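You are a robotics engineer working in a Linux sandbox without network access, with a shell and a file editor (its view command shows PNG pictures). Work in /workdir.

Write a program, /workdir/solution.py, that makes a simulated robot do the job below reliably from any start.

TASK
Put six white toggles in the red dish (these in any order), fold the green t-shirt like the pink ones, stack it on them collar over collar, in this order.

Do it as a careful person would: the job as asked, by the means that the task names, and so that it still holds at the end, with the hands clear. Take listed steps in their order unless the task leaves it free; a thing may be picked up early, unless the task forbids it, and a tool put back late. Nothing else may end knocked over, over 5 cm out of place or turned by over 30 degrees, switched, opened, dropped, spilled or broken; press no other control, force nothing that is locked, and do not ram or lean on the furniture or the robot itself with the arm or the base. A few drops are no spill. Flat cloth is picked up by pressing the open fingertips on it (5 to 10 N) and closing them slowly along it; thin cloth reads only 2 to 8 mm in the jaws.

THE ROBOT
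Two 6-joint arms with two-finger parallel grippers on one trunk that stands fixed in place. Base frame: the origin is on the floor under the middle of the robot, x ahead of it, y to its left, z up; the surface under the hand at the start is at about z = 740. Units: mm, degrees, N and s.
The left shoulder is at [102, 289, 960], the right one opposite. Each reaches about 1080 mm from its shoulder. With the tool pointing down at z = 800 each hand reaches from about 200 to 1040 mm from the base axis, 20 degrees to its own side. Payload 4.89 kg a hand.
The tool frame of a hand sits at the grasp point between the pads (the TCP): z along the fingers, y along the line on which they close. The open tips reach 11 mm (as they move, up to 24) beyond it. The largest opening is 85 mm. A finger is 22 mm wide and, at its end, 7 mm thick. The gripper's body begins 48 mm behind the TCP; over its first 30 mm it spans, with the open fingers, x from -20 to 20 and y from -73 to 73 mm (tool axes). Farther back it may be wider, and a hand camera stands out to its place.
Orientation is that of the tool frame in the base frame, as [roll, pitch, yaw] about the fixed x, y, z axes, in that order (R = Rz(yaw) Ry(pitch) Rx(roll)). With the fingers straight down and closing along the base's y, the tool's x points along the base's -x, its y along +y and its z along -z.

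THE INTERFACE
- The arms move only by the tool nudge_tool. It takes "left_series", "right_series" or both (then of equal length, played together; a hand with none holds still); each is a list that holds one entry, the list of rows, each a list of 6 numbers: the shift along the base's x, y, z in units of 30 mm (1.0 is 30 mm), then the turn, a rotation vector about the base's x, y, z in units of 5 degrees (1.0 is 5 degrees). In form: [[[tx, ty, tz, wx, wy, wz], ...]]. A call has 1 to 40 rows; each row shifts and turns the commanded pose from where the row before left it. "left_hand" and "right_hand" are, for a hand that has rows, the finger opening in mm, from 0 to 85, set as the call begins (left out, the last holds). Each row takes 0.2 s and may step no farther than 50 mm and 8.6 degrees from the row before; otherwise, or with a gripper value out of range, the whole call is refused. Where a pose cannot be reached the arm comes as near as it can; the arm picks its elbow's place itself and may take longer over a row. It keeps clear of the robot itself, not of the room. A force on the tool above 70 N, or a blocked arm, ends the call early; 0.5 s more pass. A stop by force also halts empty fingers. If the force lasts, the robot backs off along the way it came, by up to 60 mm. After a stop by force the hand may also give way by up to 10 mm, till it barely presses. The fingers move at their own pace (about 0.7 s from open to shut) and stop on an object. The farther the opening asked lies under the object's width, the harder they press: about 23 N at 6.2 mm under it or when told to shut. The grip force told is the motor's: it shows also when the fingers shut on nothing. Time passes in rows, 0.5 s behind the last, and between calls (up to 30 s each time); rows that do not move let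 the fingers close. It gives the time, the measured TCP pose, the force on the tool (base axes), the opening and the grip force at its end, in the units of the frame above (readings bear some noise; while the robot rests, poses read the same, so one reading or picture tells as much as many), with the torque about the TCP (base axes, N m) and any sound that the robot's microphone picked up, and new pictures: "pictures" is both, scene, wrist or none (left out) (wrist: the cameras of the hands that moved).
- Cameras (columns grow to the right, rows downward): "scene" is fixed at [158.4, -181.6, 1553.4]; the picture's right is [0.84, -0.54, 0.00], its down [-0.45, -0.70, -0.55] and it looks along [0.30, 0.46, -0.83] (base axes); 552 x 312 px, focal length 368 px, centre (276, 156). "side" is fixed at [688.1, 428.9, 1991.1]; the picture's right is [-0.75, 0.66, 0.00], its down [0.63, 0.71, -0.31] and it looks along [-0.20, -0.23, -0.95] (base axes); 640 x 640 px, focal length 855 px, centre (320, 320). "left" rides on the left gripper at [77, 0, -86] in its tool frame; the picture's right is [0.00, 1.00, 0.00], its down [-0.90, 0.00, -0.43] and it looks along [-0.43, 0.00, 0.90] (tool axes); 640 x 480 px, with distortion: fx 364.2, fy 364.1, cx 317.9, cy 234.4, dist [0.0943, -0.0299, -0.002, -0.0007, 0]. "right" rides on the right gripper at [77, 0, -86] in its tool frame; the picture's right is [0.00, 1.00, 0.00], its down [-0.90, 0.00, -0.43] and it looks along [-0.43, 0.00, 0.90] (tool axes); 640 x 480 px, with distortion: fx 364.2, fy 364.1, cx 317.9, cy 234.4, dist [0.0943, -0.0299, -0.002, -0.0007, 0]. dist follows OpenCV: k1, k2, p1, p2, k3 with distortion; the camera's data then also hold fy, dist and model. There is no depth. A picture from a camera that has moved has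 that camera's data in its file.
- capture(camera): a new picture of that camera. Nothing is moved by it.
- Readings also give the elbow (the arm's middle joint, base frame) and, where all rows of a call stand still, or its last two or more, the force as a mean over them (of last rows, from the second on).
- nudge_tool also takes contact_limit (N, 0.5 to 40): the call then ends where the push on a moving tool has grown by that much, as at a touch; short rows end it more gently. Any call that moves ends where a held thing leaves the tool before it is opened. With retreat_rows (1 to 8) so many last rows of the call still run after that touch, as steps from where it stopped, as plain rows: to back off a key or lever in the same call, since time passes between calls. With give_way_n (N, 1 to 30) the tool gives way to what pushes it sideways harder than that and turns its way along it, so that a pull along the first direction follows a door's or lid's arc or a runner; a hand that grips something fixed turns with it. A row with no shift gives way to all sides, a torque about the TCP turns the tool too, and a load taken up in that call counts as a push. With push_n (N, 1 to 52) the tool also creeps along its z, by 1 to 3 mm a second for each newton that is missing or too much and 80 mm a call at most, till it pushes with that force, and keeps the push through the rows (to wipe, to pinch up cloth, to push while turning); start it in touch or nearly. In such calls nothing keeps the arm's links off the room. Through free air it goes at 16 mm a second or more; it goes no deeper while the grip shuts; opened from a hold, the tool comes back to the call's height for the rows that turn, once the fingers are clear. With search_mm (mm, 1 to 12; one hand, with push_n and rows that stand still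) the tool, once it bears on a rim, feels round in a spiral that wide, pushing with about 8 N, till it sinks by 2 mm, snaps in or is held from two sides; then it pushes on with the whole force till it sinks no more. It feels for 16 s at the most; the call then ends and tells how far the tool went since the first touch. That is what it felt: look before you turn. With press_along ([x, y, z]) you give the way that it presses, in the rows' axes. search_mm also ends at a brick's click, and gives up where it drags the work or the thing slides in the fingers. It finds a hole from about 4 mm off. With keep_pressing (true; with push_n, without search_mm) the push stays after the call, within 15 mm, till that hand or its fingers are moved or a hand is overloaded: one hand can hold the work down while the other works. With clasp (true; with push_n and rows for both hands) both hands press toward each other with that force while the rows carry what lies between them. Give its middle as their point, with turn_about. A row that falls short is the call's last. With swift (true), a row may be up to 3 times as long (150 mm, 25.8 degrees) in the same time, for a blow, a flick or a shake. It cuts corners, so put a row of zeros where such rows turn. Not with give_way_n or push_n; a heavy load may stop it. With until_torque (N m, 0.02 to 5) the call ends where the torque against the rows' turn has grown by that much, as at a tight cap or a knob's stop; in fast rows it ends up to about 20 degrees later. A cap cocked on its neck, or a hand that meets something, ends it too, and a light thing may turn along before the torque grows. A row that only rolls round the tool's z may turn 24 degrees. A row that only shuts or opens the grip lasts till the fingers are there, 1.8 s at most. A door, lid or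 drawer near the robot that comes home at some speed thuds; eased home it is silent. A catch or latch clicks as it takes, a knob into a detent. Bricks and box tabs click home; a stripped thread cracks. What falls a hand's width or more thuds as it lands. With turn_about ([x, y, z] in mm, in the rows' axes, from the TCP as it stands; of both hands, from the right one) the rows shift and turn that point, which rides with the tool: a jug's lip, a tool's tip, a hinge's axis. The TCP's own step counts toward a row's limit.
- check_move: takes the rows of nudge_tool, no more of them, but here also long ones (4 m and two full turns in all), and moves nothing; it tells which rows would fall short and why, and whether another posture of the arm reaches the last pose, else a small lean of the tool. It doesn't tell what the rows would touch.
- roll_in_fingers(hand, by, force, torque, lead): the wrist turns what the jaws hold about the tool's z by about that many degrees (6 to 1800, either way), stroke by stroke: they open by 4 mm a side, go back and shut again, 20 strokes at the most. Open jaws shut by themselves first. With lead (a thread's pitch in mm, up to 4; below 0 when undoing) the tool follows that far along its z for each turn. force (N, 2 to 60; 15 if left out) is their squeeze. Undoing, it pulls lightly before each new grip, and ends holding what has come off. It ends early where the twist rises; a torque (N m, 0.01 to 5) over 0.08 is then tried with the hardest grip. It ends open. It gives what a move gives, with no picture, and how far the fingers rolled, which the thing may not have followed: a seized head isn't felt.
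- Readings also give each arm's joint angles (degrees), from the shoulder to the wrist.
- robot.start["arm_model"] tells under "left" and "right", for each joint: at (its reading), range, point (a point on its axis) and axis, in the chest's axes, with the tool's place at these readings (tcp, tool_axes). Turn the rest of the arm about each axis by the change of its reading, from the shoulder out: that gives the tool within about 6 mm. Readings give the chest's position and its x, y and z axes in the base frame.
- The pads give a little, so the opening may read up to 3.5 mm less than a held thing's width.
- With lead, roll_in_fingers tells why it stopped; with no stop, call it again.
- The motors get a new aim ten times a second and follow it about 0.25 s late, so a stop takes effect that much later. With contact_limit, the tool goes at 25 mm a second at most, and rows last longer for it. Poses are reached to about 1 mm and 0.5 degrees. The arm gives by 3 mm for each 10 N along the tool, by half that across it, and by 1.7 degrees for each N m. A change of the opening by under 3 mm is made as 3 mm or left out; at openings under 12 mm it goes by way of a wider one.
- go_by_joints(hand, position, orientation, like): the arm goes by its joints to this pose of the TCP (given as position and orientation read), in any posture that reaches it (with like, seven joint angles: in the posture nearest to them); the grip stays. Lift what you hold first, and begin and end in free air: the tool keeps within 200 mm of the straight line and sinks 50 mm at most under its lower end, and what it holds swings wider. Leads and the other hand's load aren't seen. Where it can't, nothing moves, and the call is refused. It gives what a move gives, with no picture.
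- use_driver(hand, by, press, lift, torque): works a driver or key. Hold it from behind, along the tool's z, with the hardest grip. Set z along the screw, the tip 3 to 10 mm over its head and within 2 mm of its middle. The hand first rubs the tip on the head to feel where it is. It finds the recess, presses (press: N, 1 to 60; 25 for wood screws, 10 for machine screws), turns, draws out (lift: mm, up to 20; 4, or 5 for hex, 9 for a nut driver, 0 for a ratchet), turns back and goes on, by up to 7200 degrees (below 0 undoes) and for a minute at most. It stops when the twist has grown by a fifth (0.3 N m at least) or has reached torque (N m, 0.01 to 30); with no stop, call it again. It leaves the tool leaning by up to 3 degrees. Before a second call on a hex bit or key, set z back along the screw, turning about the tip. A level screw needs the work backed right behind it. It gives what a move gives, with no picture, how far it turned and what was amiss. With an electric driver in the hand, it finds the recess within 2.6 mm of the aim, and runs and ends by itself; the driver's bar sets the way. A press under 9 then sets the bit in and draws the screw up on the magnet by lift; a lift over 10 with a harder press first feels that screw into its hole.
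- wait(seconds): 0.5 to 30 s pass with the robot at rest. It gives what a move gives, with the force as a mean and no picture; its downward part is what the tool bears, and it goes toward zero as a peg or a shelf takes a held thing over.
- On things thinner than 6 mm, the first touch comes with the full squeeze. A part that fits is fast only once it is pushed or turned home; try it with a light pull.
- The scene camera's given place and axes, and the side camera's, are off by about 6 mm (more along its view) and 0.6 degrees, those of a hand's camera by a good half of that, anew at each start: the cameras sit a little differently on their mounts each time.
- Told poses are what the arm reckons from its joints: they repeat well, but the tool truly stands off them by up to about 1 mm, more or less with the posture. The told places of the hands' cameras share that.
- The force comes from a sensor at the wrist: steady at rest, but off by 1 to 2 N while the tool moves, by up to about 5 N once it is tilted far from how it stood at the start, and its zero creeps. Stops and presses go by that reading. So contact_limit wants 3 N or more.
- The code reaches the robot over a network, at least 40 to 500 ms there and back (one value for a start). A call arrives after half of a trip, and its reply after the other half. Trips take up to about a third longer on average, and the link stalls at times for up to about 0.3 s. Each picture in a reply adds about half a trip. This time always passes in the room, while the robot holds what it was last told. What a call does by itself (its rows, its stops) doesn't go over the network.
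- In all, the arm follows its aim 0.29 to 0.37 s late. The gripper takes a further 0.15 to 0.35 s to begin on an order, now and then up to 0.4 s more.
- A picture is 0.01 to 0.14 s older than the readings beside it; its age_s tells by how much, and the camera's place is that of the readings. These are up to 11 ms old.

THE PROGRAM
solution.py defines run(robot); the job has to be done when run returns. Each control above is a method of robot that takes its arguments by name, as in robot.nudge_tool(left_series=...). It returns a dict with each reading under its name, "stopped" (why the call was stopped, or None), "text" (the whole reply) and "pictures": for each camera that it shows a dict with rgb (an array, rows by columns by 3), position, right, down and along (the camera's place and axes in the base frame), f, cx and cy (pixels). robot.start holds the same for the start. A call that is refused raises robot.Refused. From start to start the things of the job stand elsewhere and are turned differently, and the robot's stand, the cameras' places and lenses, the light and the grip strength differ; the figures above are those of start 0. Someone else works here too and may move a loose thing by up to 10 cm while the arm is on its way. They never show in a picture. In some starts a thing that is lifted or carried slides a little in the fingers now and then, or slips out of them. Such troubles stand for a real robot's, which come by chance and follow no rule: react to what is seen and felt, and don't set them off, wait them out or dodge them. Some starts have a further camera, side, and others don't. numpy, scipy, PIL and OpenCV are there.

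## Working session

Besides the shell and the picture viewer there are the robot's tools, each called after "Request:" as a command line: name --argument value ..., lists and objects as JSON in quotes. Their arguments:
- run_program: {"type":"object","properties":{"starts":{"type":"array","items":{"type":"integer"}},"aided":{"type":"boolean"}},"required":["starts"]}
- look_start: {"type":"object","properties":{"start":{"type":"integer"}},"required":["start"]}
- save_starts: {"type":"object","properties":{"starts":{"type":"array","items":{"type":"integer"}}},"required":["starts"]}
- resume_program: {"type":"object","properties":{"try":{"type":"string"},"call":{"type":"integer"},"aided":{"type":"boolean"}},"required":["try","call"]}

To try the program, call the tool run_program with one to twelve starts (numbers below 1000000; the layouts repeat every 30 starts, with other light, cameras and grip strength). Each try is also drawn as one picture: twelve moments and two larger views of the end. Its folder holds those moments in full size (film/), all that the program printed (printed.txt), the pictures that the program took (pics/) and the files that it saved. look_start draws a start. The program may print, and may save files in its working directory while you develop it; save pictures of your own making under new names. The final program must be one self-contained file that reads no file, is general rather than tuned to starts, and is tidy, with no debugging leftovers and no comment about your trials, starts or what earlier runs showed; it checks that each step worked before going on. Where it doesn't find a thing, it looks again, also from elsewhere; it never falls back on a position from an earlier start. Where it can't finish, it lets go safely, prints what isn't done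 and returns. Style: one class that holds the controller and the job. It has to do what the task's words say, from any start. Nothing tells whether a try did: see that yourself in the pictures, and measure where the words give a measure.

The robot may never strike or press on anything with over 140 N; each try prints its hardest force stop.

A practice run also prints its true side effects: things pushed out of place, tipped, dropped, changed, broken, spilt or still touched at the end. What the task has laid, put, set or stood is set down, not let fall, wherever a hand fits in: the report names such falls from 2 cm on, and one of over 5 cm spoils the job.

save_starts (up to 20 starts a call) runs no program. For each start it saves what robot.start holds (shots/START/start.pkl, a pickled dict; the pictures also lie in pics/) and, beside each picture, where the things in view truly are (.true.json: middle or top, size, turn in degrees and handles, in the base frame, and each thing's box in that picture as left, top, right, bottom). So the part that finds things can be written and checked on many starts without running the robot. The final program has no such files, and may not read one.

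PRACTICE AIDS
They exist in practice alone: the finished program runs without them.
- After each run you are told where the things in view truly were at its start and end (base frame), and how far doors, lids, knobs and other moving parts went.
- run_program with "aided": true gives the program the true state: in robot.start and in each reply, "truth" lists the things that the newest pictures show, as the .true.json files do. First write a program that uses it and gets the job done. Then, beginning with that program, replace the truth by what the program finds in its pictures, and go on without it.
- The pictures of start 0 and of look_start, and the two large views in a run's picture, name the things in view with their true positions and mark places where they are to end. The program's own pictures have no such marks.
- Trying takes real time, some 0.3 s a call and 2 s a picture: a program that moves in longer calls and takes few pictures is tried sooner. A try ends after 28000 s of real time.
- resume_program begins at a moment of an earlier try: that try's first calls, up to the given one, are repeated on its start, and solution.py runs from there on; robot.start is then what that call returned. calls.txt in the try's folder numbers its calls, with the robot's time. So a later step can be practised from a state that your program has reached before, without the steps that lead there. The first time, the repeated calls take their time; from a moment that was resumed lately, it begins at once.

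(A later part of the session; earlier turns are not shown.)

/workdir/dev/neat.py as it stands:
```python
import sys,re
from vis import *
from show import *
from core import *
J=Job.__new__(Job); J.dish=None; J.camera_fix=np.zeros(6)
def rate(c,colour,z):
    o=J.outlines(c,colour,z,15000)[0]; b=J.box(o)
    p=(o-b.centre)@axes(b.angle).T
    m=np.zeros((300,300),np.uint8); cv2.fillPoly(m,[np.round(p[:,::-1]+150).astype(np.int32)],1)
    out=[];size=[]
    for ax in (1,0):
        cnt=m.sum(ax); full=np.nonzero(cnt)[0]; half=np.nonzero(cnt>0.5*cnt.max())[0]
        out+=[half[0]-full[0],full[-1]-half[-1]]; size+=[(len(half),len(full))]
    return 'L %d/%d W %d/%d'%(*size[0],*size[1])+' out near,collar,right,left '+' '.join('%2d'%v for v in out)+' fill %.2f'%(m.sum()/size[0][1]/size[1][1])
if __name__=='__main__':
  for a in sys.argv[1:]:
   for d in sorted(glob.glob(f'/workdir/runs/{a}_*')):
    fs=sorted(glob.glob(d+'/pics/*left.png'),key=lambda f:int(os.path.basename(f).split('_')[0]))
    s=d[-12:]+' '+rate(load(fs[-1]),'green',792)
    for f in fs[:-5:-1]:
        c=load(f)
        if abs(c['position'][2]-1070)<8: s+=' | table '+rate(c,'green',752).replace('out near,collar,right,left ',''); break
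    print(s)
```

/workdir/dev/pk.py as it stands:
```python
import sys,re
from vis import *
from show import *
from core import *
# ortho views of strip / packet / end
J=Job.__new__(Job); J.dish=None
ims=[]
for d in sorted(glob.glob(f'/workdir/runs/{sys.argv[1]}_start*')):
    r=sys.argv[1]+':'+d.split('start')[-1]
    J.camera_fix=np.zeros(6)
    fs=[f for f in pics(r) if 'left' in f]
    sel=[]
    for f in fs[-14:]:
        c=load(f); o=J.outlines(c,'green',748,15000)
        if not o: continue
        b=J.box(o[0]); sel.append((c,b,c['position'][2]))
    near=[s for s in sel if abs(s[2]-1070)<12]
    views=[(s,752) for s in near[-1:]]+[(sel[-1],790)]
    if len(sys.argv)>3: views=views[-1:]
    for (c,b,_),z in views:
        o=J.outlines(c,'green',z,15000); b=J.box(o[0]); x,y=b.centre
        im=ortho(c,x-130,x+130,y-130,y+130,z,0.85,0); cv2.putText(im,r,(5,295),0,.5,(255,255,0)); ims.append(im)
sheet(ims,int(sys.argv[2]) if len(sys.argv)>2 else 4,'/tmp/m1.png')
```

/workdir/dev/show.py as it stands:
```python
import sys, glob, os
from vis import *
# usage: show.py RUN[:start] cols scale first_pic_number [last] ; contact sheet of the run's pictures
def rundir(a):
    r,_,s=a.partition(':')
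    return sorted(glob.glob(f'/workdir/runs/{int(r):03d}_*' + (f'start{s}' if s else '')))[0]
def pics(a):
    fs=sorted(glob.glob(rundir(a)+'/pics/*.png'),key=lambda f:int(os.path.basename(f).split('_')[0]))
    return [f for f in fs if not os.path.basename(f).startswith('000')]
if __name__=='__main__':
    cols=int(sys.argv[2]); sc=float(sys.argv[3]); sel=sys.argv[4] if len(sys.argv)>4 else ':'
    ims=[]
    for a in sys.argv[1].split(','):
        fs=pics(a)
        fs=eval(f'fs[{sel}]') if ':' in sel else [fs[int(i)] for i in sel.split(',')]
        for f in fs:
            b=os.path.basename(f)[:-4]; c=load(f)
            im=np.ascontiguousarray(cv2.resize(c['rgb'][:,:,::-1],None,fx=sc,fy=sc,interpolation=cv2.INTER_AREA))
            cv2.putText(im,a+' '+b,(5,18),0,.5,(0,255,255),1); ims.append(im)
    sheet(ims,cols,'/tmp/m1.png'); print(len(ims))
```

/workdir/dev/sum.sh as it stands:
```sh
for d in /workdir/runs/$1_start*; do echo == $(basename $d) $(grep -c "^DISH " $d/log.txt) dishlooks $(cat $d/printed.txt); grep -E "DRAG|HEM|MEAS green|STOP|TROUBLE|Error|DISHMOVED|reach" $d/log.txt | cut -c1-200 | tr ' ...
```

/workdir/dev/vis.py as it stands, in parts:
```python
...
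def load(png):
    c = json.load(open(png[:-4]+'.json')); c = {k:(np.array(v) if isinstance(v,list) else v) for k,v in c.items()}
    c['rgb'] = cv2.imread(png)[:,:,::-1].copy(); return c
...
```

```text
truly, at the start (base frame, mm): white toggle middle [665.0, 260.0, 752.0], turned -160.0 degrees; red dish middle [783.0, 594.0, 757.0], turned -176.0 degrees; white toggle middle [458.0, 327.0, 752.0], turned -66.0 degrees; white toggle middle [456.0, 199.0, 752.0], turned -119.0 degrees; white toggle middle [535.0, 265.0, 752.0], turned -10.0 degrees; white toggle middle [595.0, 190.0, 752.0], turned -50.0 degrees; white toggle middle [605.0, 335.0, 752.0], turned -105.0 degrees; green t-shirt middle [595.0, 260.0, 742.0], its own corners (two of the hem, then the upper outer ends) [[390.0, 109.0, 742.0], [390.0, 410.0, 743.0], [696.0, 490.0, 743.0], [696.0, 30.0, 743.0]], the middle of its top edge [775.0, 260.0, 742.0], 100% lying open; brown mailer left inner wall middle [505.0, -51.0, 741.0], turned to 0.0 degrees (shut 90.0, open 0.0); brown mailer left wall top middle [505.0, -85.0, 741.0], turned to 0.0 degrees (shut 90.0, open 0.0); folded pink t-shirt middle [518.0, 585.0, 770.0], turned -81.0 degrees; folded pink t-shirt middle [514.0, 580.0, 750.0], turned -83.0 degrees; brown mailer left outer wall middle [505.0, -120.0, 741.0], turned to -0.0 degrees (shut 90.0, open 0.0); brown mailer left front ear middle [418.0, -130.0, 741.0], turned to -0.0 degrees (shut 90.0, open 0.0); brown mailer left back ear middle [592.0, -130.0, 741.0], turned to 0.0 degrees (shut 90.0, open 0.0); brown mailer left lid wing middle [680.0, -140.0, 741.0], turned to 0.0 degrees (shut 90.0, open 0.0)
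truly, at the end (base frame, mm): white toggle middle [742.0, 566.0, 753.0], turned 1.0 degrees; red dish middle [786.0, 594.0, 757.0], turned -176.0 degrees; white toggle middle [741.0, 616.0, 753.0], turned 2.0 degrees; white toggle middle [830.0, 574.0, 753.0], turned 4.0 degrees; white toggle middle [825.0, 624.0, 753.0], turned 5.0 degrees; white toggle middle [786.0, 569.0, 753.0], turned 4.0 degrees; white toggle middle [783.0, 618.0, 753.0], turned 4.0 degrees; green t-shirt middle [514.0, 582.0, 792.0], its own corners (two of the hem, then the upper outer ends) [[588.0, 631.0, 790.0], [604.0, 560.0, 791.0], [530.0, 621.0, 788.0], [546.0, 552.0, 794.0]], the middle of its top edge [608.0, 605.0, 786.0], 28% lying open; folded pink t-shirt middle [518.0, 585.0, 770.0], turned -81.0 degrees; folded pink t-shirt middle [514.0, 580.0, 750.0], turned -83.0 degrees; brown mailer right front ear middle [418.0, -350.0, 741.0], turned to -0.0 degrees (shut 90.0, open 0.0); brown mailer front wall middle [417.0, -240.0, 741.0], turned to 0.0 degrees (shut 90.0, open 0.0); brown mailer right outer wall middle [505.0, -360.0, 741.0], turned to -0.0 degrees (shut 90.0, open 0.0); brown mailer right wall top middle [505.0, -395.0, 741.0], turned to 0.0 degrees (shut 90.0, open 0.0); brown mailer middle [505.0, -240.0, 741.0], turned -90.0 degrees; brown mailer right inner wall middle [505.0, -429.0, 741.0], turned to 0.0 degrees (shut 90.0, open 0.0)
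truly, parts that move: brown mailer left inner wall turns from 90 (shut) to 0 (open) degrees: 0 at the start, 0 to 0 on the way, 0 at the end; brown mailer left wall top turns from 90 (shut) to 0 (open) degrees: 0 at the start, 0 to 0 on the way, 0 at the end; brown mailer left outer wall turns from 90 (shut) to 0 (open) degrees: -0 at the start, -0 to -0 on the way, -0 at the end; brown mailer left front ear turns from 90 (shut) to 0 (open) degrees: -0 at the start, -0 to -0 on the way, -0 at the end; brown mailer left back ear turns from 90 (shut) to 0 (open) degrees: 0 at the start, 0 to 0 on the way, 0 at the end; brown mailer left lid wing turns from 90 (shut) to 0 (open) degrees: 0 at the start, 0 to 0 on the way, 0 at the end; brown mailer front wall turns from 90 (shut) to 0 (open) degrees: 0 at the start, 0 to 0 on the way, 0 at the end; brown mailer right outer wall turns from 90 (shut) to 0 (open) degrees: -0 at the start, -0 to -0 on the way, -0 at the end

start 7022: the program ran to its end; ended at 341 s after 156 calls; force stops 0; side effects: none; picture: runs/041_start7022/film.png
truly, at the start (base frame, mm): white toggle middle [562.0, 283.0, 752.0], turned -105.0 degrees; red dish middle [785.0, 557.0, 757.0], turned -64.0 degrees; white toggle middle [416.0, 148.0, 752.0], turned -125.0 degrees; white toggle middle [494.0, 215.0, 752.0], turned -8.0 degrees; white toggle middle [545.0, 140.0, 752.0], turned -50.0 degrees; white toggle middle [405.0, 280.0, 752.0], turned -70.0 degrees; white toggle middle [614.0, 210.0, 752.0], turned -162.0 degrees; green t-shirt middle [545.0, 210.0, 742.0], its own corners (two of the hem, then the upper outer ends) [[340.0, 59.0, 742.0], [340.0, 361.0, 743.0], [646.0, 440.0, 743.0], [646.0,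 -20.0, 743.0]], the middle of its top edge [725.0, 210.0, 742.0], 100% lying open; folded pink t-shirt middle [451.0, 531.0, 770.0], turned -83.0 degrees; folded pink t-shirt middle [447.0, 527.0, 750.0], turned -86.0 degrees; brown mailer left inner wall middle [455.0, -101.0, 741.0], turned to 0.0 degrees (shut 90.0, open 0.0); brown mailer left wall top middle [455.0, -135.0, 741.0], turned to 0.0 degrees (shut 90.0, open 0.0); brown mailer left back ear middle [542.0, -180.0, 741.0], turned to 0.0 degrees (shut 90.0, open 0.0); brown mailer left outer wall middle [455.0, -170.0, 741.0], turned to -0.0 degrees (shut 90.0, open 0.0); brown mailer left lid wing middle [630.0, -190.0, 741.0], turned to 0.0 degrees (shut 90.0, open 0.0); brown mailer left front ear middle [368.0, -180.0, 741.0], turned to -0.0 degrees (shut 90.0, open 0.0)
truly, at the end (base frame, mm): white toggle middle [829.0, 526.0, 753.0], turned -60.0 degrees; red dish middle [785.0, 557.0, 757.0], turned -64.0 degrees; white toggle middle [788.0, 608.0, 753.0], turned -62.0 degrees; white toggle middle [784.0, 506.0, 753.0], turned -60.0 degrees; white toggle middle [744.0, 587.0, 753.0], turned -65.0 degrees; white toggle middle [808.0, 570.0, 753.0], turned -61.0 degrees; white toggle middle [763.0, 548.0, 753.0], turned -62.0 degrees; green t-shirt middle [441.0, 530.0, 793.0], its own corners (two of the hem, then the upper outer ends) [[528.0, 561.0, 793.0], [529.0, 500.0, 792.0], [461.0, 567.0, 790.0], [465.0, 494.0, 798.0]], the middle of its top edge [535.0, 540.0, 790.0], 26% lying open; folded pink t-shirt middle [451.0, 531.0, 770.0], turned -83.0 degrees; folded pink t-shirt middle [447.0, 527.0, 750.0], turned -86.0 degrees; brown mailer middle [455.0, -290.0, 741.0], turned -90.0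 degrees; brown mailer front wall middle [367.0, -290.0, 741.0], turned to 0.0 degrees (shut 90.0, open 0.0); brown mailer right front ear middle [368.0, -400.0, 741.0], turned to -0.0 degrees (shut 90.0, open 0.0); brown mailer right outer wall middle [455.0, -410.0, 741.0], turned to -0.0 degrees (shut 90.0, open 0.0); brown mailer right wall top middle [455.0, -445.0, 741.0], turned to 0.0 degrees (shut 90.0, open 0.0); brown mailer back wall middle [543.0, -290.0, 741.0], turned to -0.0 degrees (shut 90.0, open 0.0)
truly, parts that move: brown mailer left inner wall turns from 90 (shut) to 0 (open) degrees: 0 at the start, 0 to 0 on the way, 0 at the end; brown mailer left wall top turns from 90 (shut) to 0 (open) degrees: 0 at the start, 0 to 0 on the way, 0 at the end; brown mailer left back ear turns from 90 (shut) to 0 (open) degrees: 0 at the start, 0 to 0 on the way, 0 at the end; brown mailer left outer wall turns from 90 (shut) to 0 (open) degrees: -0 at the start, -0 to -0 on the way, -0 at the end; brown mailer left lid wing turns from 90 (shut) to 0 (open) degrees: 0 at the start, 0 to 0 on the way, 0 at the end; brown mailer left front ear turns from 90 (shut) to 0 (open) degrees: -0 at the start, -0 to -0 on the way, -0 at the end; brown mailer back wall turns from 90 (shut) to 0 (open) degrees: -0 at the start, -0 to -0 on the way, -0 at the end; brown mailer lid turns from 90 (shut) to 0 (open) degrees: -0 at the start, -0 to -0 on the way, -0 at the end

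start 1504: the program ran to its end; ended at 289 s after 162 calls; force stops 0; side effects: none; picture: runs/041_start1504/film.png
truly, at the start (base frame, mm): white toggle middle [304.0, 187.0, 752.0], turned -76.0 degrees; red dish middle [610.0, 442.0, 757.0], turned 20.0 degrees; white toggle middle [315.0, 50.0, 752.0], turned -125.0 degrees; white toggle middle [445.0, 40.0, 752.0], turned -50.0 degrees; white toggle middle [385.0, 115.0, 752.0], turned -10.0 degrees; white toggle middle [458.0, 183.0, 752.0], turned -97.0 degrees; white toggle middle [515.0, 110.0, 752.0], turned -160.0 degrees; green t-shirt middle [445.0, 110.0, 742.0], its own corners (two of the hem, then the upper outer ends) [[240.0, -41.0, 742.0], [240.0, 261.0, 743.0], [546.0, 340.0, 743.0], [546.0, -120.0, 743.0]], the middle of its top edge [625.0, 110.0, 742.0], 100% lying open; folded pink t-shirt middle [365.0, 433.0, 770.0], turned -82.0 degrees; folded pink t-shirt middle [361.0, 429.0, 750.0], turned -85.0 degrees; brown mailer left inner wall middle [355.0, -201.0, 741.0], turned to 0.0 degrees (shut 90.0, open 0.0); brown mailer left lid wing middle [530.0, -290.0, 741.0], turned to 0.0 degrees (shut 90.0, open 0.0); brown mailer left back ear middle [442.0, -280.0, 741.0], turned to 0.0 degrees (shut 90.0, open 0.0); brown mailer left wall top middle [355.0, -235.0, 741.0], turned to 0.0 degrees (shut 90.0, open 0.0); brown mailer left outer wall middle [355.0, -270.0, 741.0], turned to -0.0 degrees (shut 90.0, open 0.0)
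truly, at the end (base frame, mm): white toggle middle [577.0, 402.0, 753.0], turned -158.0 degrees; red dish middle [610.0, 442.0, 757.0], turned 20.0 degrees; white toggle middle [557.0, 452.0, 753.0], turned -162.0 degrees; white toggle middle [660.0, 433.0, 753.0], turned -161.0 degrees; white toggle middle [638.0, 482.0, 753.0], turned -158.0 degrees; white toggle middle [618.0, 418.0, 753.0], turned -160.0 degrees; white toggle middle [601.0, 466.0, 753.0], turned -159.0 degrees; green t-shirt middle [359.0, 430.0, 792.0], its own corners (two of the hem, then the upper outer ends) [[441.0, 480.0, 790.0], [447.0, 417.0, 790.0], [384.0, 468.0, 787.0], [383.0, 400.0, 795.0]], the middle of its top edge [449.0, 447.0, 789.0], 28% lying open; folded pink t-shirt middle [365.0, 434.0, 770.0], turned -82.0 degrees; folded pink t-shirt middle [361.0, 429.0, 750.0], turned -85.0 degrees; brown mailer left back ear middle [442.0, -280.0, 741.0], turned to 0.0 degrees (shut 90.0, open 0.0); brown mailer back wall middle [443.0, -390.0, 741.0], turned to -0.0 degrees (shut 90.0, open 0.0); brown mailer middle [355.0, -390.0, 741.0], turned -90.0 degrees; brown mailer left outer wall middle [355.0, -270.0, 741.0], turned to -0.0 degrees (shut 90.0, open 0.0); brown mailer left wall top middle [355.0, -235.0, 741.0], turned to 0.0 degrees (shut 90.0, open 0.0); brown mailer left lid wing middle [530.0, -290.0, 741.0], turned to 0.0 degrees (shut 90.0, open 0.0)
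truly, parts that move: brown mailer left inner wall turns from 90 (shut) to 0 (open) degrees: 0 at the start, 0 to 0 on the way, 0 at the end; brown mailer left lid wing turns from 90 (shut) to 0 (open) degrees: 0 at the start, 0 to 0 on the way, 0 at the end; brown mailer left back ear turns from 90 (shut) to 0 (open) degrees: 0 at the start, 0 to 0 on the way, 0 at the end; brown mailer left wall top turns from 90 (shut) to 0 (open) degrees: 0 at the start, 0 to 0 on the way, 0 at the end; brown mailer left outer wall turns from 90 (shut) to 0 (open) degrees: -0 at the start, -0 to -0 on the way, -0 at the end; brown mailer back wall turns from 90 (shut) to 0 (open) degrees: -0 at the start, -0 to -0 on the way, -0 at the end; brown mailer lid turns from 90 (shut) to 0 (open) degrees: -0 at the start, -0 to -0 on the way, -0 at the end; brown mailer left front ear turns from 90 (shut) to 0 (open) degrees: -0 at the start, -0 to -0 on the way, -0 at the end

start 333336: the program ran to its end; ended at 338 s after 156 calls; force stops 0; side effects: none; picture: runs/041_start333336/film.png
truly, at the start (base frame, mm): white toggle middle [405.0, 231.0, 752.0], turned -96.0 degrees; red dish middle [797.0, 433.0, 757.0], turned -2.0 degrees; white toggle middle [553.0, 234.0, 752.0], turned -108.0 degrees; white toggle middle [545.0, 90.0, 752.0], turned -50.0 degrees; white toggle middle [615.0, 160.0, 752.0], turned -160.0 degrees; white toggle middle [416.0, 104.0, 752.0], turned -121.0 degrees; white toggle middle [485.0, 165.0, 752.0], turned -10.0 degrees; green t-shirt middle [545.0, 160.0, 742.0], its own corners (two of the hem, then the upper outer ends) [[340.0, 9.0, 742.0], [340.0, 311.0, 743.0], [646.0, 390.0, 743.0], [646.0, -70.0, 743.0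]], the middle of its top edge [725.0, 160.0, 742.0], 100% lying open; folded pink t-shirt middle [437.0, 483.0, 770.0], turned -86.0 degrees; folded pink t-shirt middle [432.0, 476.0, 750.0], turned -89.0 degrees; brown mailer left lid wing middle [630.0, -240.0, 741.0], turned to 0.0 degrees (shut 90.0, open 0.0); brown mailer left back ear middle [542.0, -230.0, 741.0], turned to 0.0 degrees (shut 90.0, open 0.0); brown mailer left inner wall middle [455.0, -151.0, 741.0], turned to 0.0 degrees (shut 90.0, open 0.0); brown mailer left wall top middle [455.0, -185.0, 741.0], turned to 0.0 degrees (shut 90.0, open 0.0); brown mailer left outer wall middle [455.0, -220.0, 741.0], turned to -0.0 degrees (shut 90.0, open 0.0); brown mailer lid middle [629.0, -340.0, 741.0], turned to -0.0 degrees (shut 90.0, open 0.0)
truly, at the end (base frame, mm): white toggle middle [750.0, 411.0, 753.0], turned -6.0 degrees; red dish middle [797.0, 433.0, 757.0], turned -2.0 degrees; white toggle middle [754.0, 459.0, 753.0], turned -3.0 degrees; white toggle middle [841.0, 407.0, 753.0], turned 1.0 degrees; white toggle middle [841.0, 457.0, 753.0], turned -1.0 degrees; white toggle middle [795.0, 407.0, 753.0], turned -3.0 degrees; white toggle middle [797.0, 455.0, 753.0], turned -3.0 degrees; green t-shirt middle [429.0, 481.0, 793.0], its own corners (two of the hem, then the upper outer ends) [[507.0, 528.0, 790.0], [511.0, 454.0, 790.0], [459.0, 526.0, 790.0], [460.0, 444.0, 795.0]], the middle of its top edge [525.0, 493.0, 783.0], 28% lying open; folded pink t-shirt middle [437.0, 484.0, 770.0], turned -86.0 degrees; folded pink t-shirt middle [432.0, 476.0, 750.0], turned -89.0 degrees; brown mailer middle [455.0, -340.0, 741.0], turned -90.0 degrees; brown mailer front wall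 middle [367.0, -340.0, 741.0], turned to 0.0 degrees (shut 90.0, open 0.0); brown mailer left front ear middle [368.0, -230.0, 741.0], turned to -0.0 degrees (shut 90.0, open 0.0); brown mailer left outer wall middle [455.0, -220.0, 741.0], turned to -0.0 degrees (shut 90.0, open 0.0); brown mailer back wall middle [543.0, -340.0, 741.0], turned to -0.0 degrees (shut 90.0, open 0.0); brown mailer right front ear middle [368.0, -450.0, 741.0], turned to -0.0 degrees (shut 90.0, open 0.0)
truly, parts that move: brown mailer left lid wing turns from 90 (shut) to 0 (open) degrees: 0 at the start, 0 to 0 on the way, 0 at the end; brown mailer left back ear turns from 90 (shut) to 0 (open) degrees: 0 at the start, 0 to 0 on the way, 0 at the end; brown mailer left inner wall turns from 90 (shut) to 0 (open) degrees: 0 at the start, 0 to 0 on the way, 0 at the end; brown mailer left wall top turns from 90 (shut) to 0 (open) degrees: 0 at the start, 0 to 0 on the way, 0 at the end; brown mailer left outer wall turns from 90 (shut) to 0 (open) degrees: -0 at the start, -0 to -0 on the way, -0 at the end; brown mailer lid turns from 90 (shut) to 0 (open) degrees: -0 at the start, -0 to -0 on the way, -0 at the end; brown mailer front wall turns from 90 (shut) to 0 (open) degrees: 0 at the start, 0 to 0 on the way, 0 at the end; brown mailer left front ear turns from 90 (shut) to 0 (open) degrees: -0 at the start, -0 to -0 on the way, -0 at the end
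```

```bash
cd /workdir/dev; sh sum.sh 041; python neat.py 041; python pk.py 041 4 x
```

```text
== 041_start123453 7 dishlooks
DRAG [0.0, -0.0];HEM [2.6, -4.4];MEAS green [[453.9, 501.2], -3.0, 190.3, 187.8];MEAS pink [[452.6, 497.4], -3.2, 188.7, 173.6];w 6.0 41.2 ;392x452 392x452 390x319 391x319 392x175 390x174 190x177 191x178 189x178 
== 041_start1504 7 dishlooks
DRAG [16.0, -40.0];HEM [1.2, -11.0];MEAS green [[362.7, 431.7], 8.2, 190.2, 187.4];MEAS pink [[362.6, 432.0], 7.5, 189.4, 173.8];w 6.5 22.5 ;392x453 392x453 390x320 390x320 392x175 390x174 186x177 186x179 189x178 
== 041_start240013 7 dishlooks
DRAG [39.6, -100.2];HEM [-1.5, 1.3];MEAS green [[345.9, 591.9], 3.8, 187.5, 176.7];MEAS pink [[345.4, 590.6], 3.0, 188.6, 173.2];w 6.0 43.6 ;392x452 392x453 388x318 389x319 390x169 388x168 186x167 186x168 189x168 
== 041_start30049 7 dishlooks
DRAG [-0.3, -80.0];HEM [5.0, -2.9];MEAS green [[519.3, 582.0], 11.2, 191.1, 186.5];MEAS pink [[516.4, 582.3], 8.8, 187.8, 172.7];w 6.6 24.7 ;390x451 390x450 389x315 390x316 390x174 388x173 193x177 193x177 194x175 
== 041_start333336 7 dishlooks
DRAG [0.0, -0.0];HEM [1.7, 4.1];MEAS green [[433.4, 480.3], 5.2, 194.6, 185.1];MEAS pink [[434.2, 481.3], 3.5, 188.8, 173.7];w 6.6 20.8 ;392x452 392x452 390x314 390x315 391x173 389x172 195x173 196x172 195x171 
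== 041_start456785 7 dishlooks
DRAG [0.0, -0.0];HEM [0.8, 12.0];MEAS green [[505.9, 458.0], -4.0, 194.5, 191.0];MEAS pink [[507.4, 454.7], -2.8, 188.6, 173.3];w 6.9 15.0 ;392x451 392x452 391x315 390x316 392x175 389x174 193x177 194x175 197x175 
== 041_start555549 7 dishlooks
DRAG [32.0, -80.0];HEM [-1.9, 4.1];MEAS green [[391.5, 636.2], 5.2, 188.4, 185.2];MEAS pink [[394.5, 638.2], 5.8, 188.5, 173.1];w 5.9 33.2 ;392x451 391x451 390x312 389x313 390x177 388x176 183x177 186x177 186x176 
== 041_start612015 7 dishlooks
DRAG [0.0, -0.0];HEM [5.3, 13.0];MEAS green [[447.0, 501.9], -8.0, 192.0, 177.2];MEAS pink [[448.1, 500.8], -7.0, 189.3, 173.7];w 6.4 23.9 ;392x453 393x453 389x314 390x314 392x175 390x174 190x176 191x177 194x172 
== 041_start7022 7 dishlooks
DRAG [0.0, -0.0];HEM [0.2, -10.2];MEAS green [[446.1, 531.1], 2.0, 191.0, 181.6];MEAS pink [[449.2, 531.5], 6.2, 188.9, 173.3];w 6.0 26.6 ;393x453 392x452 391x314 392x314 392x172 389x171 191x171 191x173 192x173 
== 041_start777761 7 dishlooks
DRAG [32.0, -80.0];HEM [1.1, -7.0];MEAS green [[390.6, 628.3], -3.5, 192.1, 192.4];MEAS pink [[390.4, 629.8], -3.2, 189.1, 173.3];w 5.6 23.9 ;392x452 392x452 390x315 390x316 391x174 388x172 191x172 192x172 195x173 
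== 041_start90017 7 dishlooks
DRAG [-0.0, -20.0];HEM [2.1, 0.7];MEAS green [[503.8, 561.3], 5.8, 193.2, 183.1];MEAS pink [[500.6, 560.8], 3.5, 188.3, 172.5];w 6.8 28.1 ;392x452 392x452 389x312 390x314 390x178 388x177 193x177 192x175 192x176 
== 041_start987667 7 dishlooks
DRAG [0.0, -0.0];HEM [-0.6, -1.5];MEAS green [[474.6, 505.6], 5.8, 190.5, 190.6];MEAS pink [[478.3, 502.2], 8.8, 189.5, 173.6];w 5.2 30.8 ;393x453 393x453 390x312 390x314 391x176 389x175 187x178 189x179 192x179 
_start123453 L 180/191 W 182/187 out near,collar,right,left  2  9  1  4 fill 0.91 | table L 181/193 W 174/180  2 10  4  2 fill 0.91
41_start1504 L 179/193 W 179/185 out near,collar,right,left  3 11  1  5 fill 0.90 | table L 181/190 W 174/179  3  6  2  3 fill 0.92
_start240013 L 176/189 W 167/175 out near,collar,right,left  2 11  2  6 fill 0.89 | table L 180/191 W 164/167  2  9  2  1 fill 0.93
1_start30049 L 181/192 W 177/185 out near,collar,right,left  2  9  2  6 fill 0.90 | table L 183/195 W 169/174  3  9  1  4 fill 0.92
_start333336 L 183/198 W 175/184 out near,collar,right,left  3 12  1  8 fill 0.88 | table L 186/200 W 168/172  3 11  2  2 fill 0.90
_start456785 L 181/197 W 177/188 out near,collar,right,left  2 14  2  9 fill 0.87 | table L 187/198 W 170/173  2  9  2  1 fill 0.92
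_start555549 L 181/194 W 178/187 out near,collar,right,left  4  9  3  6 fill 0.89 | table L 181/194 W 171/180  4  9  2  7 fill 0.90
_start612015 L 179/197 W 174/178 out near,collar,right,left  6 12  2  2 fill 0.89 | table L 181/200 W 169/174  5 14  4  1 fill 0.89
41_start7022 L 183/196 W 175/182 out near,collar,right,left  3 10  3  4 fill 0.90 | table L 187/196 W 170/175  2  7  3  2 fill 0.93
_start777761 L 182/198 W 184/194 out near,collar,right,left  4 12  2  8 fill 0.87 | table L 188/201 W 170/175  3 10  2  3 fill 0.91
1_start90017 L 184/198 W 177/183 out near,collar,right,left  2 12  2  4 fill 0.90 | table L 186/199 W 175/177  2 11  1  1 fill 0.92
_start987667 L 188/200 W 190/200 out near,collar,right,left  4  8  3  7 fill 0.89 | table L 193/202 W 180/189  3  6  3  6 fill 0.91
```

View /tmp/m1.png

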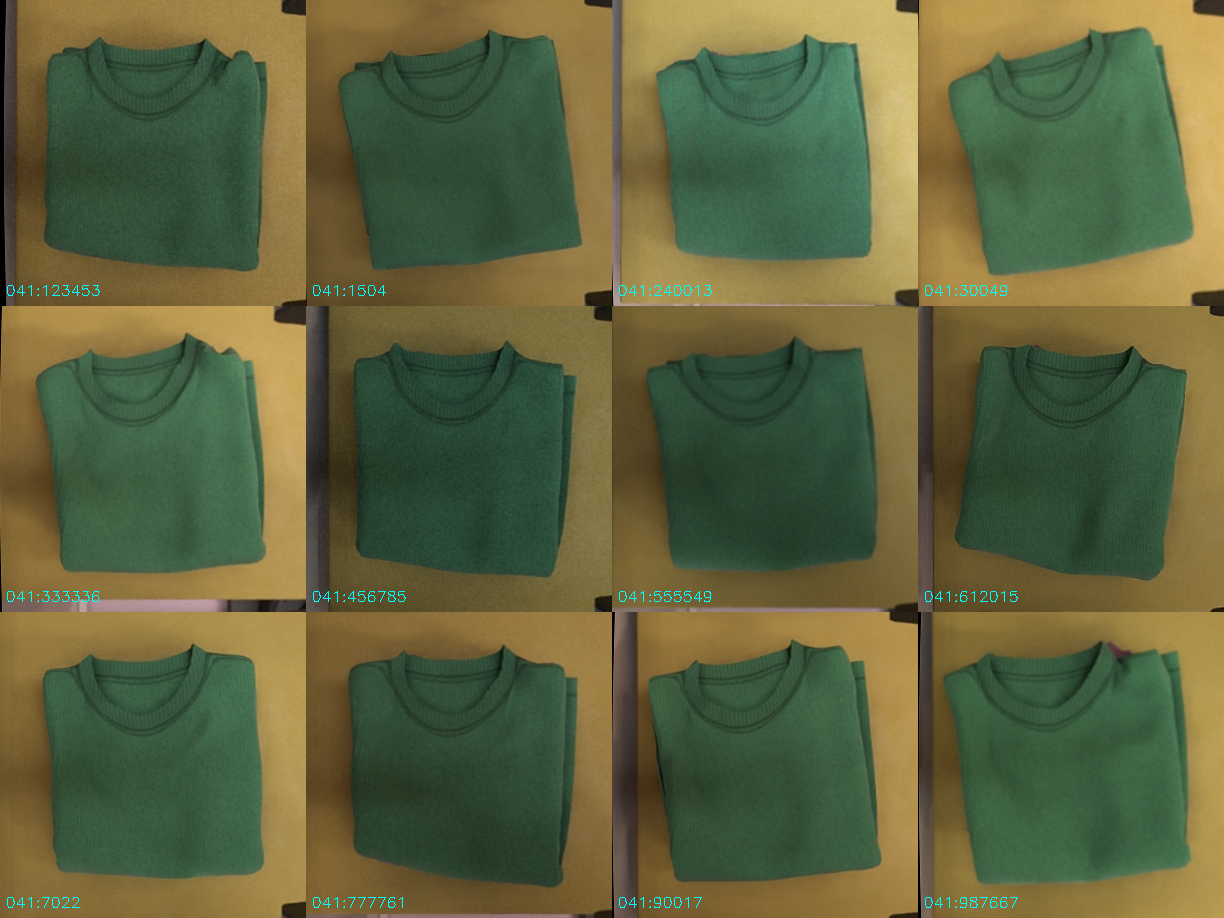

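View /workdir/runs/041_start777761/film.png

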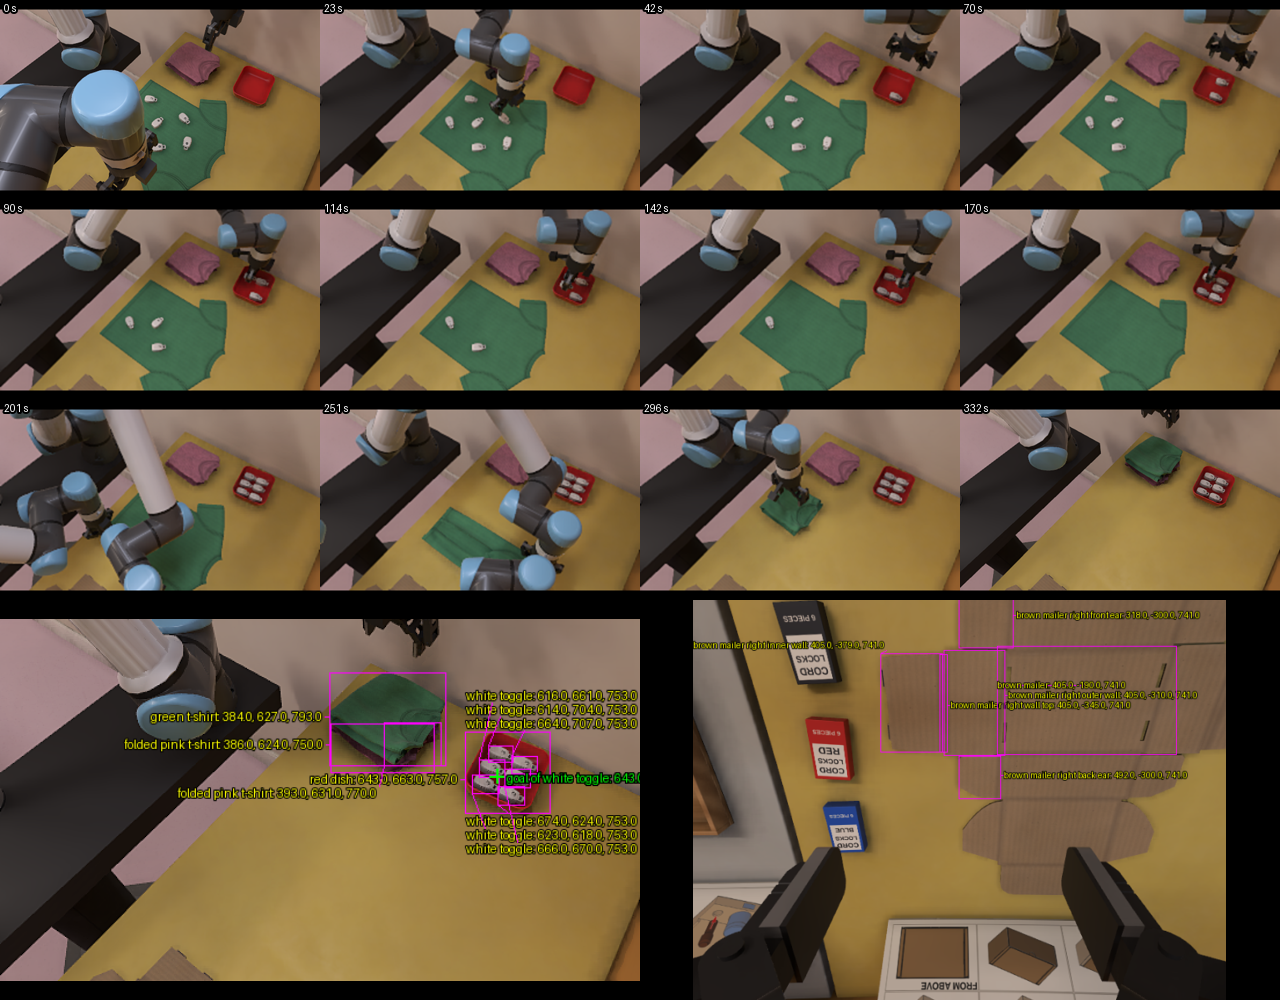

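```bash
cd /workdir/dev; ls /workdir/runs/041_start777761/film | tail -4; cat > fin2.py <<'E'
import sys,glob,os,cv2,numpy as np
from PIL import Image
ims=[]
for d in sorted(glob.glob(f'/workdir/runs/{sys.argv[1]}_start*')):
    f=sorted(glob.glob(d+'/film/*'))
    f=[x for x in f if 'scene' in x or True][-1]
    im=np.array(Image.open(f).convert('RGB'))
    print(f,im.shape)
    break
E
python fin2.py 041; cat ends.py; python - <<'E'
from neat import *
for d in sorted(glob.glob('/workdir/runs/041_*'))[:6]:
    fs=sorted(glob.glob(d+'/pics/*left.png'),key=lambda f:int(os.path.basename(f).split('_')[0]))
    c=load(fs[-3]); 
    try: print(d[-8:],c['position'][2],rate(c,'pink',770))
    except Exception as e: print(e)
E
```

```text
08_201s.png
09_251s.png
10_296s.png
11_332s.png
/workdir/runs/041_start123453/film/11_293s.png (400, 640, 3)
from neat import *
ims=[]
for a in sys.argv[1:]:
  for d in sorted(glob.glob(f'/workdir/runs/{a}*')):
    fs=sorted(glob.glob(d+'/pics/*left.png'),key=lambda f:int(os.path.basename(f).split('_')[0]))
    c=load(fs[-1]); b=J.box(J.outlines(c,'green',792,15000)[0]); x,y=b.centre
    L=open(d+'/log.txt').read()
    print(d[-12:],rate(c,'green',792),re.findall(r"MEAS green (.*)",L)[-1:],re.findall(r"'top_z': ([0-9.]*)",L)[-1:],re.findall(r"3 0 \{'push_n': 8.*w (.*)",L))
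    im=ortho(c,x-130,x+130,y-130,y+130,792,0.85,0); cv2.putText(im,d[-12:],(5,295),0,.5,(255,255,0)); ims.append(im)
sheet(ims,min(6,len(ims)),'/tmp/m1.png')
rt123453 1110.9 L 179/190 W 163/175 out near,collar,right,left  3  8  5  7 fill 0.89
tart1504 1110.2 L 179/189 W 163/174 out near,collar,right,left  3  7  5  6 fill 0.90
rt240013 1111.2 L 179/189 W 163/173 out near,collar,right,left  3  7  4  6 fill 0.89
art30049 1111.4 L 177/188 W 161/172 out near,collar,right,left  3  8  5  6 fill 0.89
rt333336 1110.5 L 179/190 W 163/175 out near,collar,right,left  3  8  5  7 fill 0.89
rt456785 1110.3 L 178/188 W 161/171 out near,collar,right,left  2  8  4  6 fill 0.90
```

```bash
cd /workdir/dev; cat > fin2.py <<'E'
import sys,glob,os,cv2,numpy as np
from PIL import Image
ims=[]
for a in sys.argv[1:]:
  for d in sorted(glob.glob(f'/workdir/runs/{a}_start*')):
    f=sorted(glob.glob(d+'/film/*'))[-1]
    im=np.array(Image.open(f).convert('RGB'))
    hsv=cv2.cvtColor(im,cv2.COLOR_RGB2HSV_FULL); h=hsv[...,0]*360./256
    m=((h>90)&(h<180)&(hsv[...,1]>50)).astype(np.uint8)
    n,l,s,c=cv2.connectedComponentsWithStats(cv2.morphologyEx(m,cv2.MORPH_OPEN,np.ones((3,3))))
    if n<2: continue
    x,y=c[1+np.argmax(s[1:,4])].astype(int)
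    p=np.pad(im,((100,100),(100,100),(0,0)))
    cr=cv2.resize(p[y+100-65:y+100+75,x+100-80:x+100+80],None,fx=1.9,fy=1.9,interpolation=cv2.INTER_CUBIC)
    cv2.putText(cr,d.split('start')[-1],(4,14),0,.5,(255,255,0)); ims.append(cr)
while len(ims)%4: ims.append(ims[0]*0)
Image.fromarray(np.vstack([np.hstack(ims[i:i+4]) for i in range(0,len(ims),4)])).save('/tmp/m2.png')
E
python fin2.py 041
```

```text
(no output)
```

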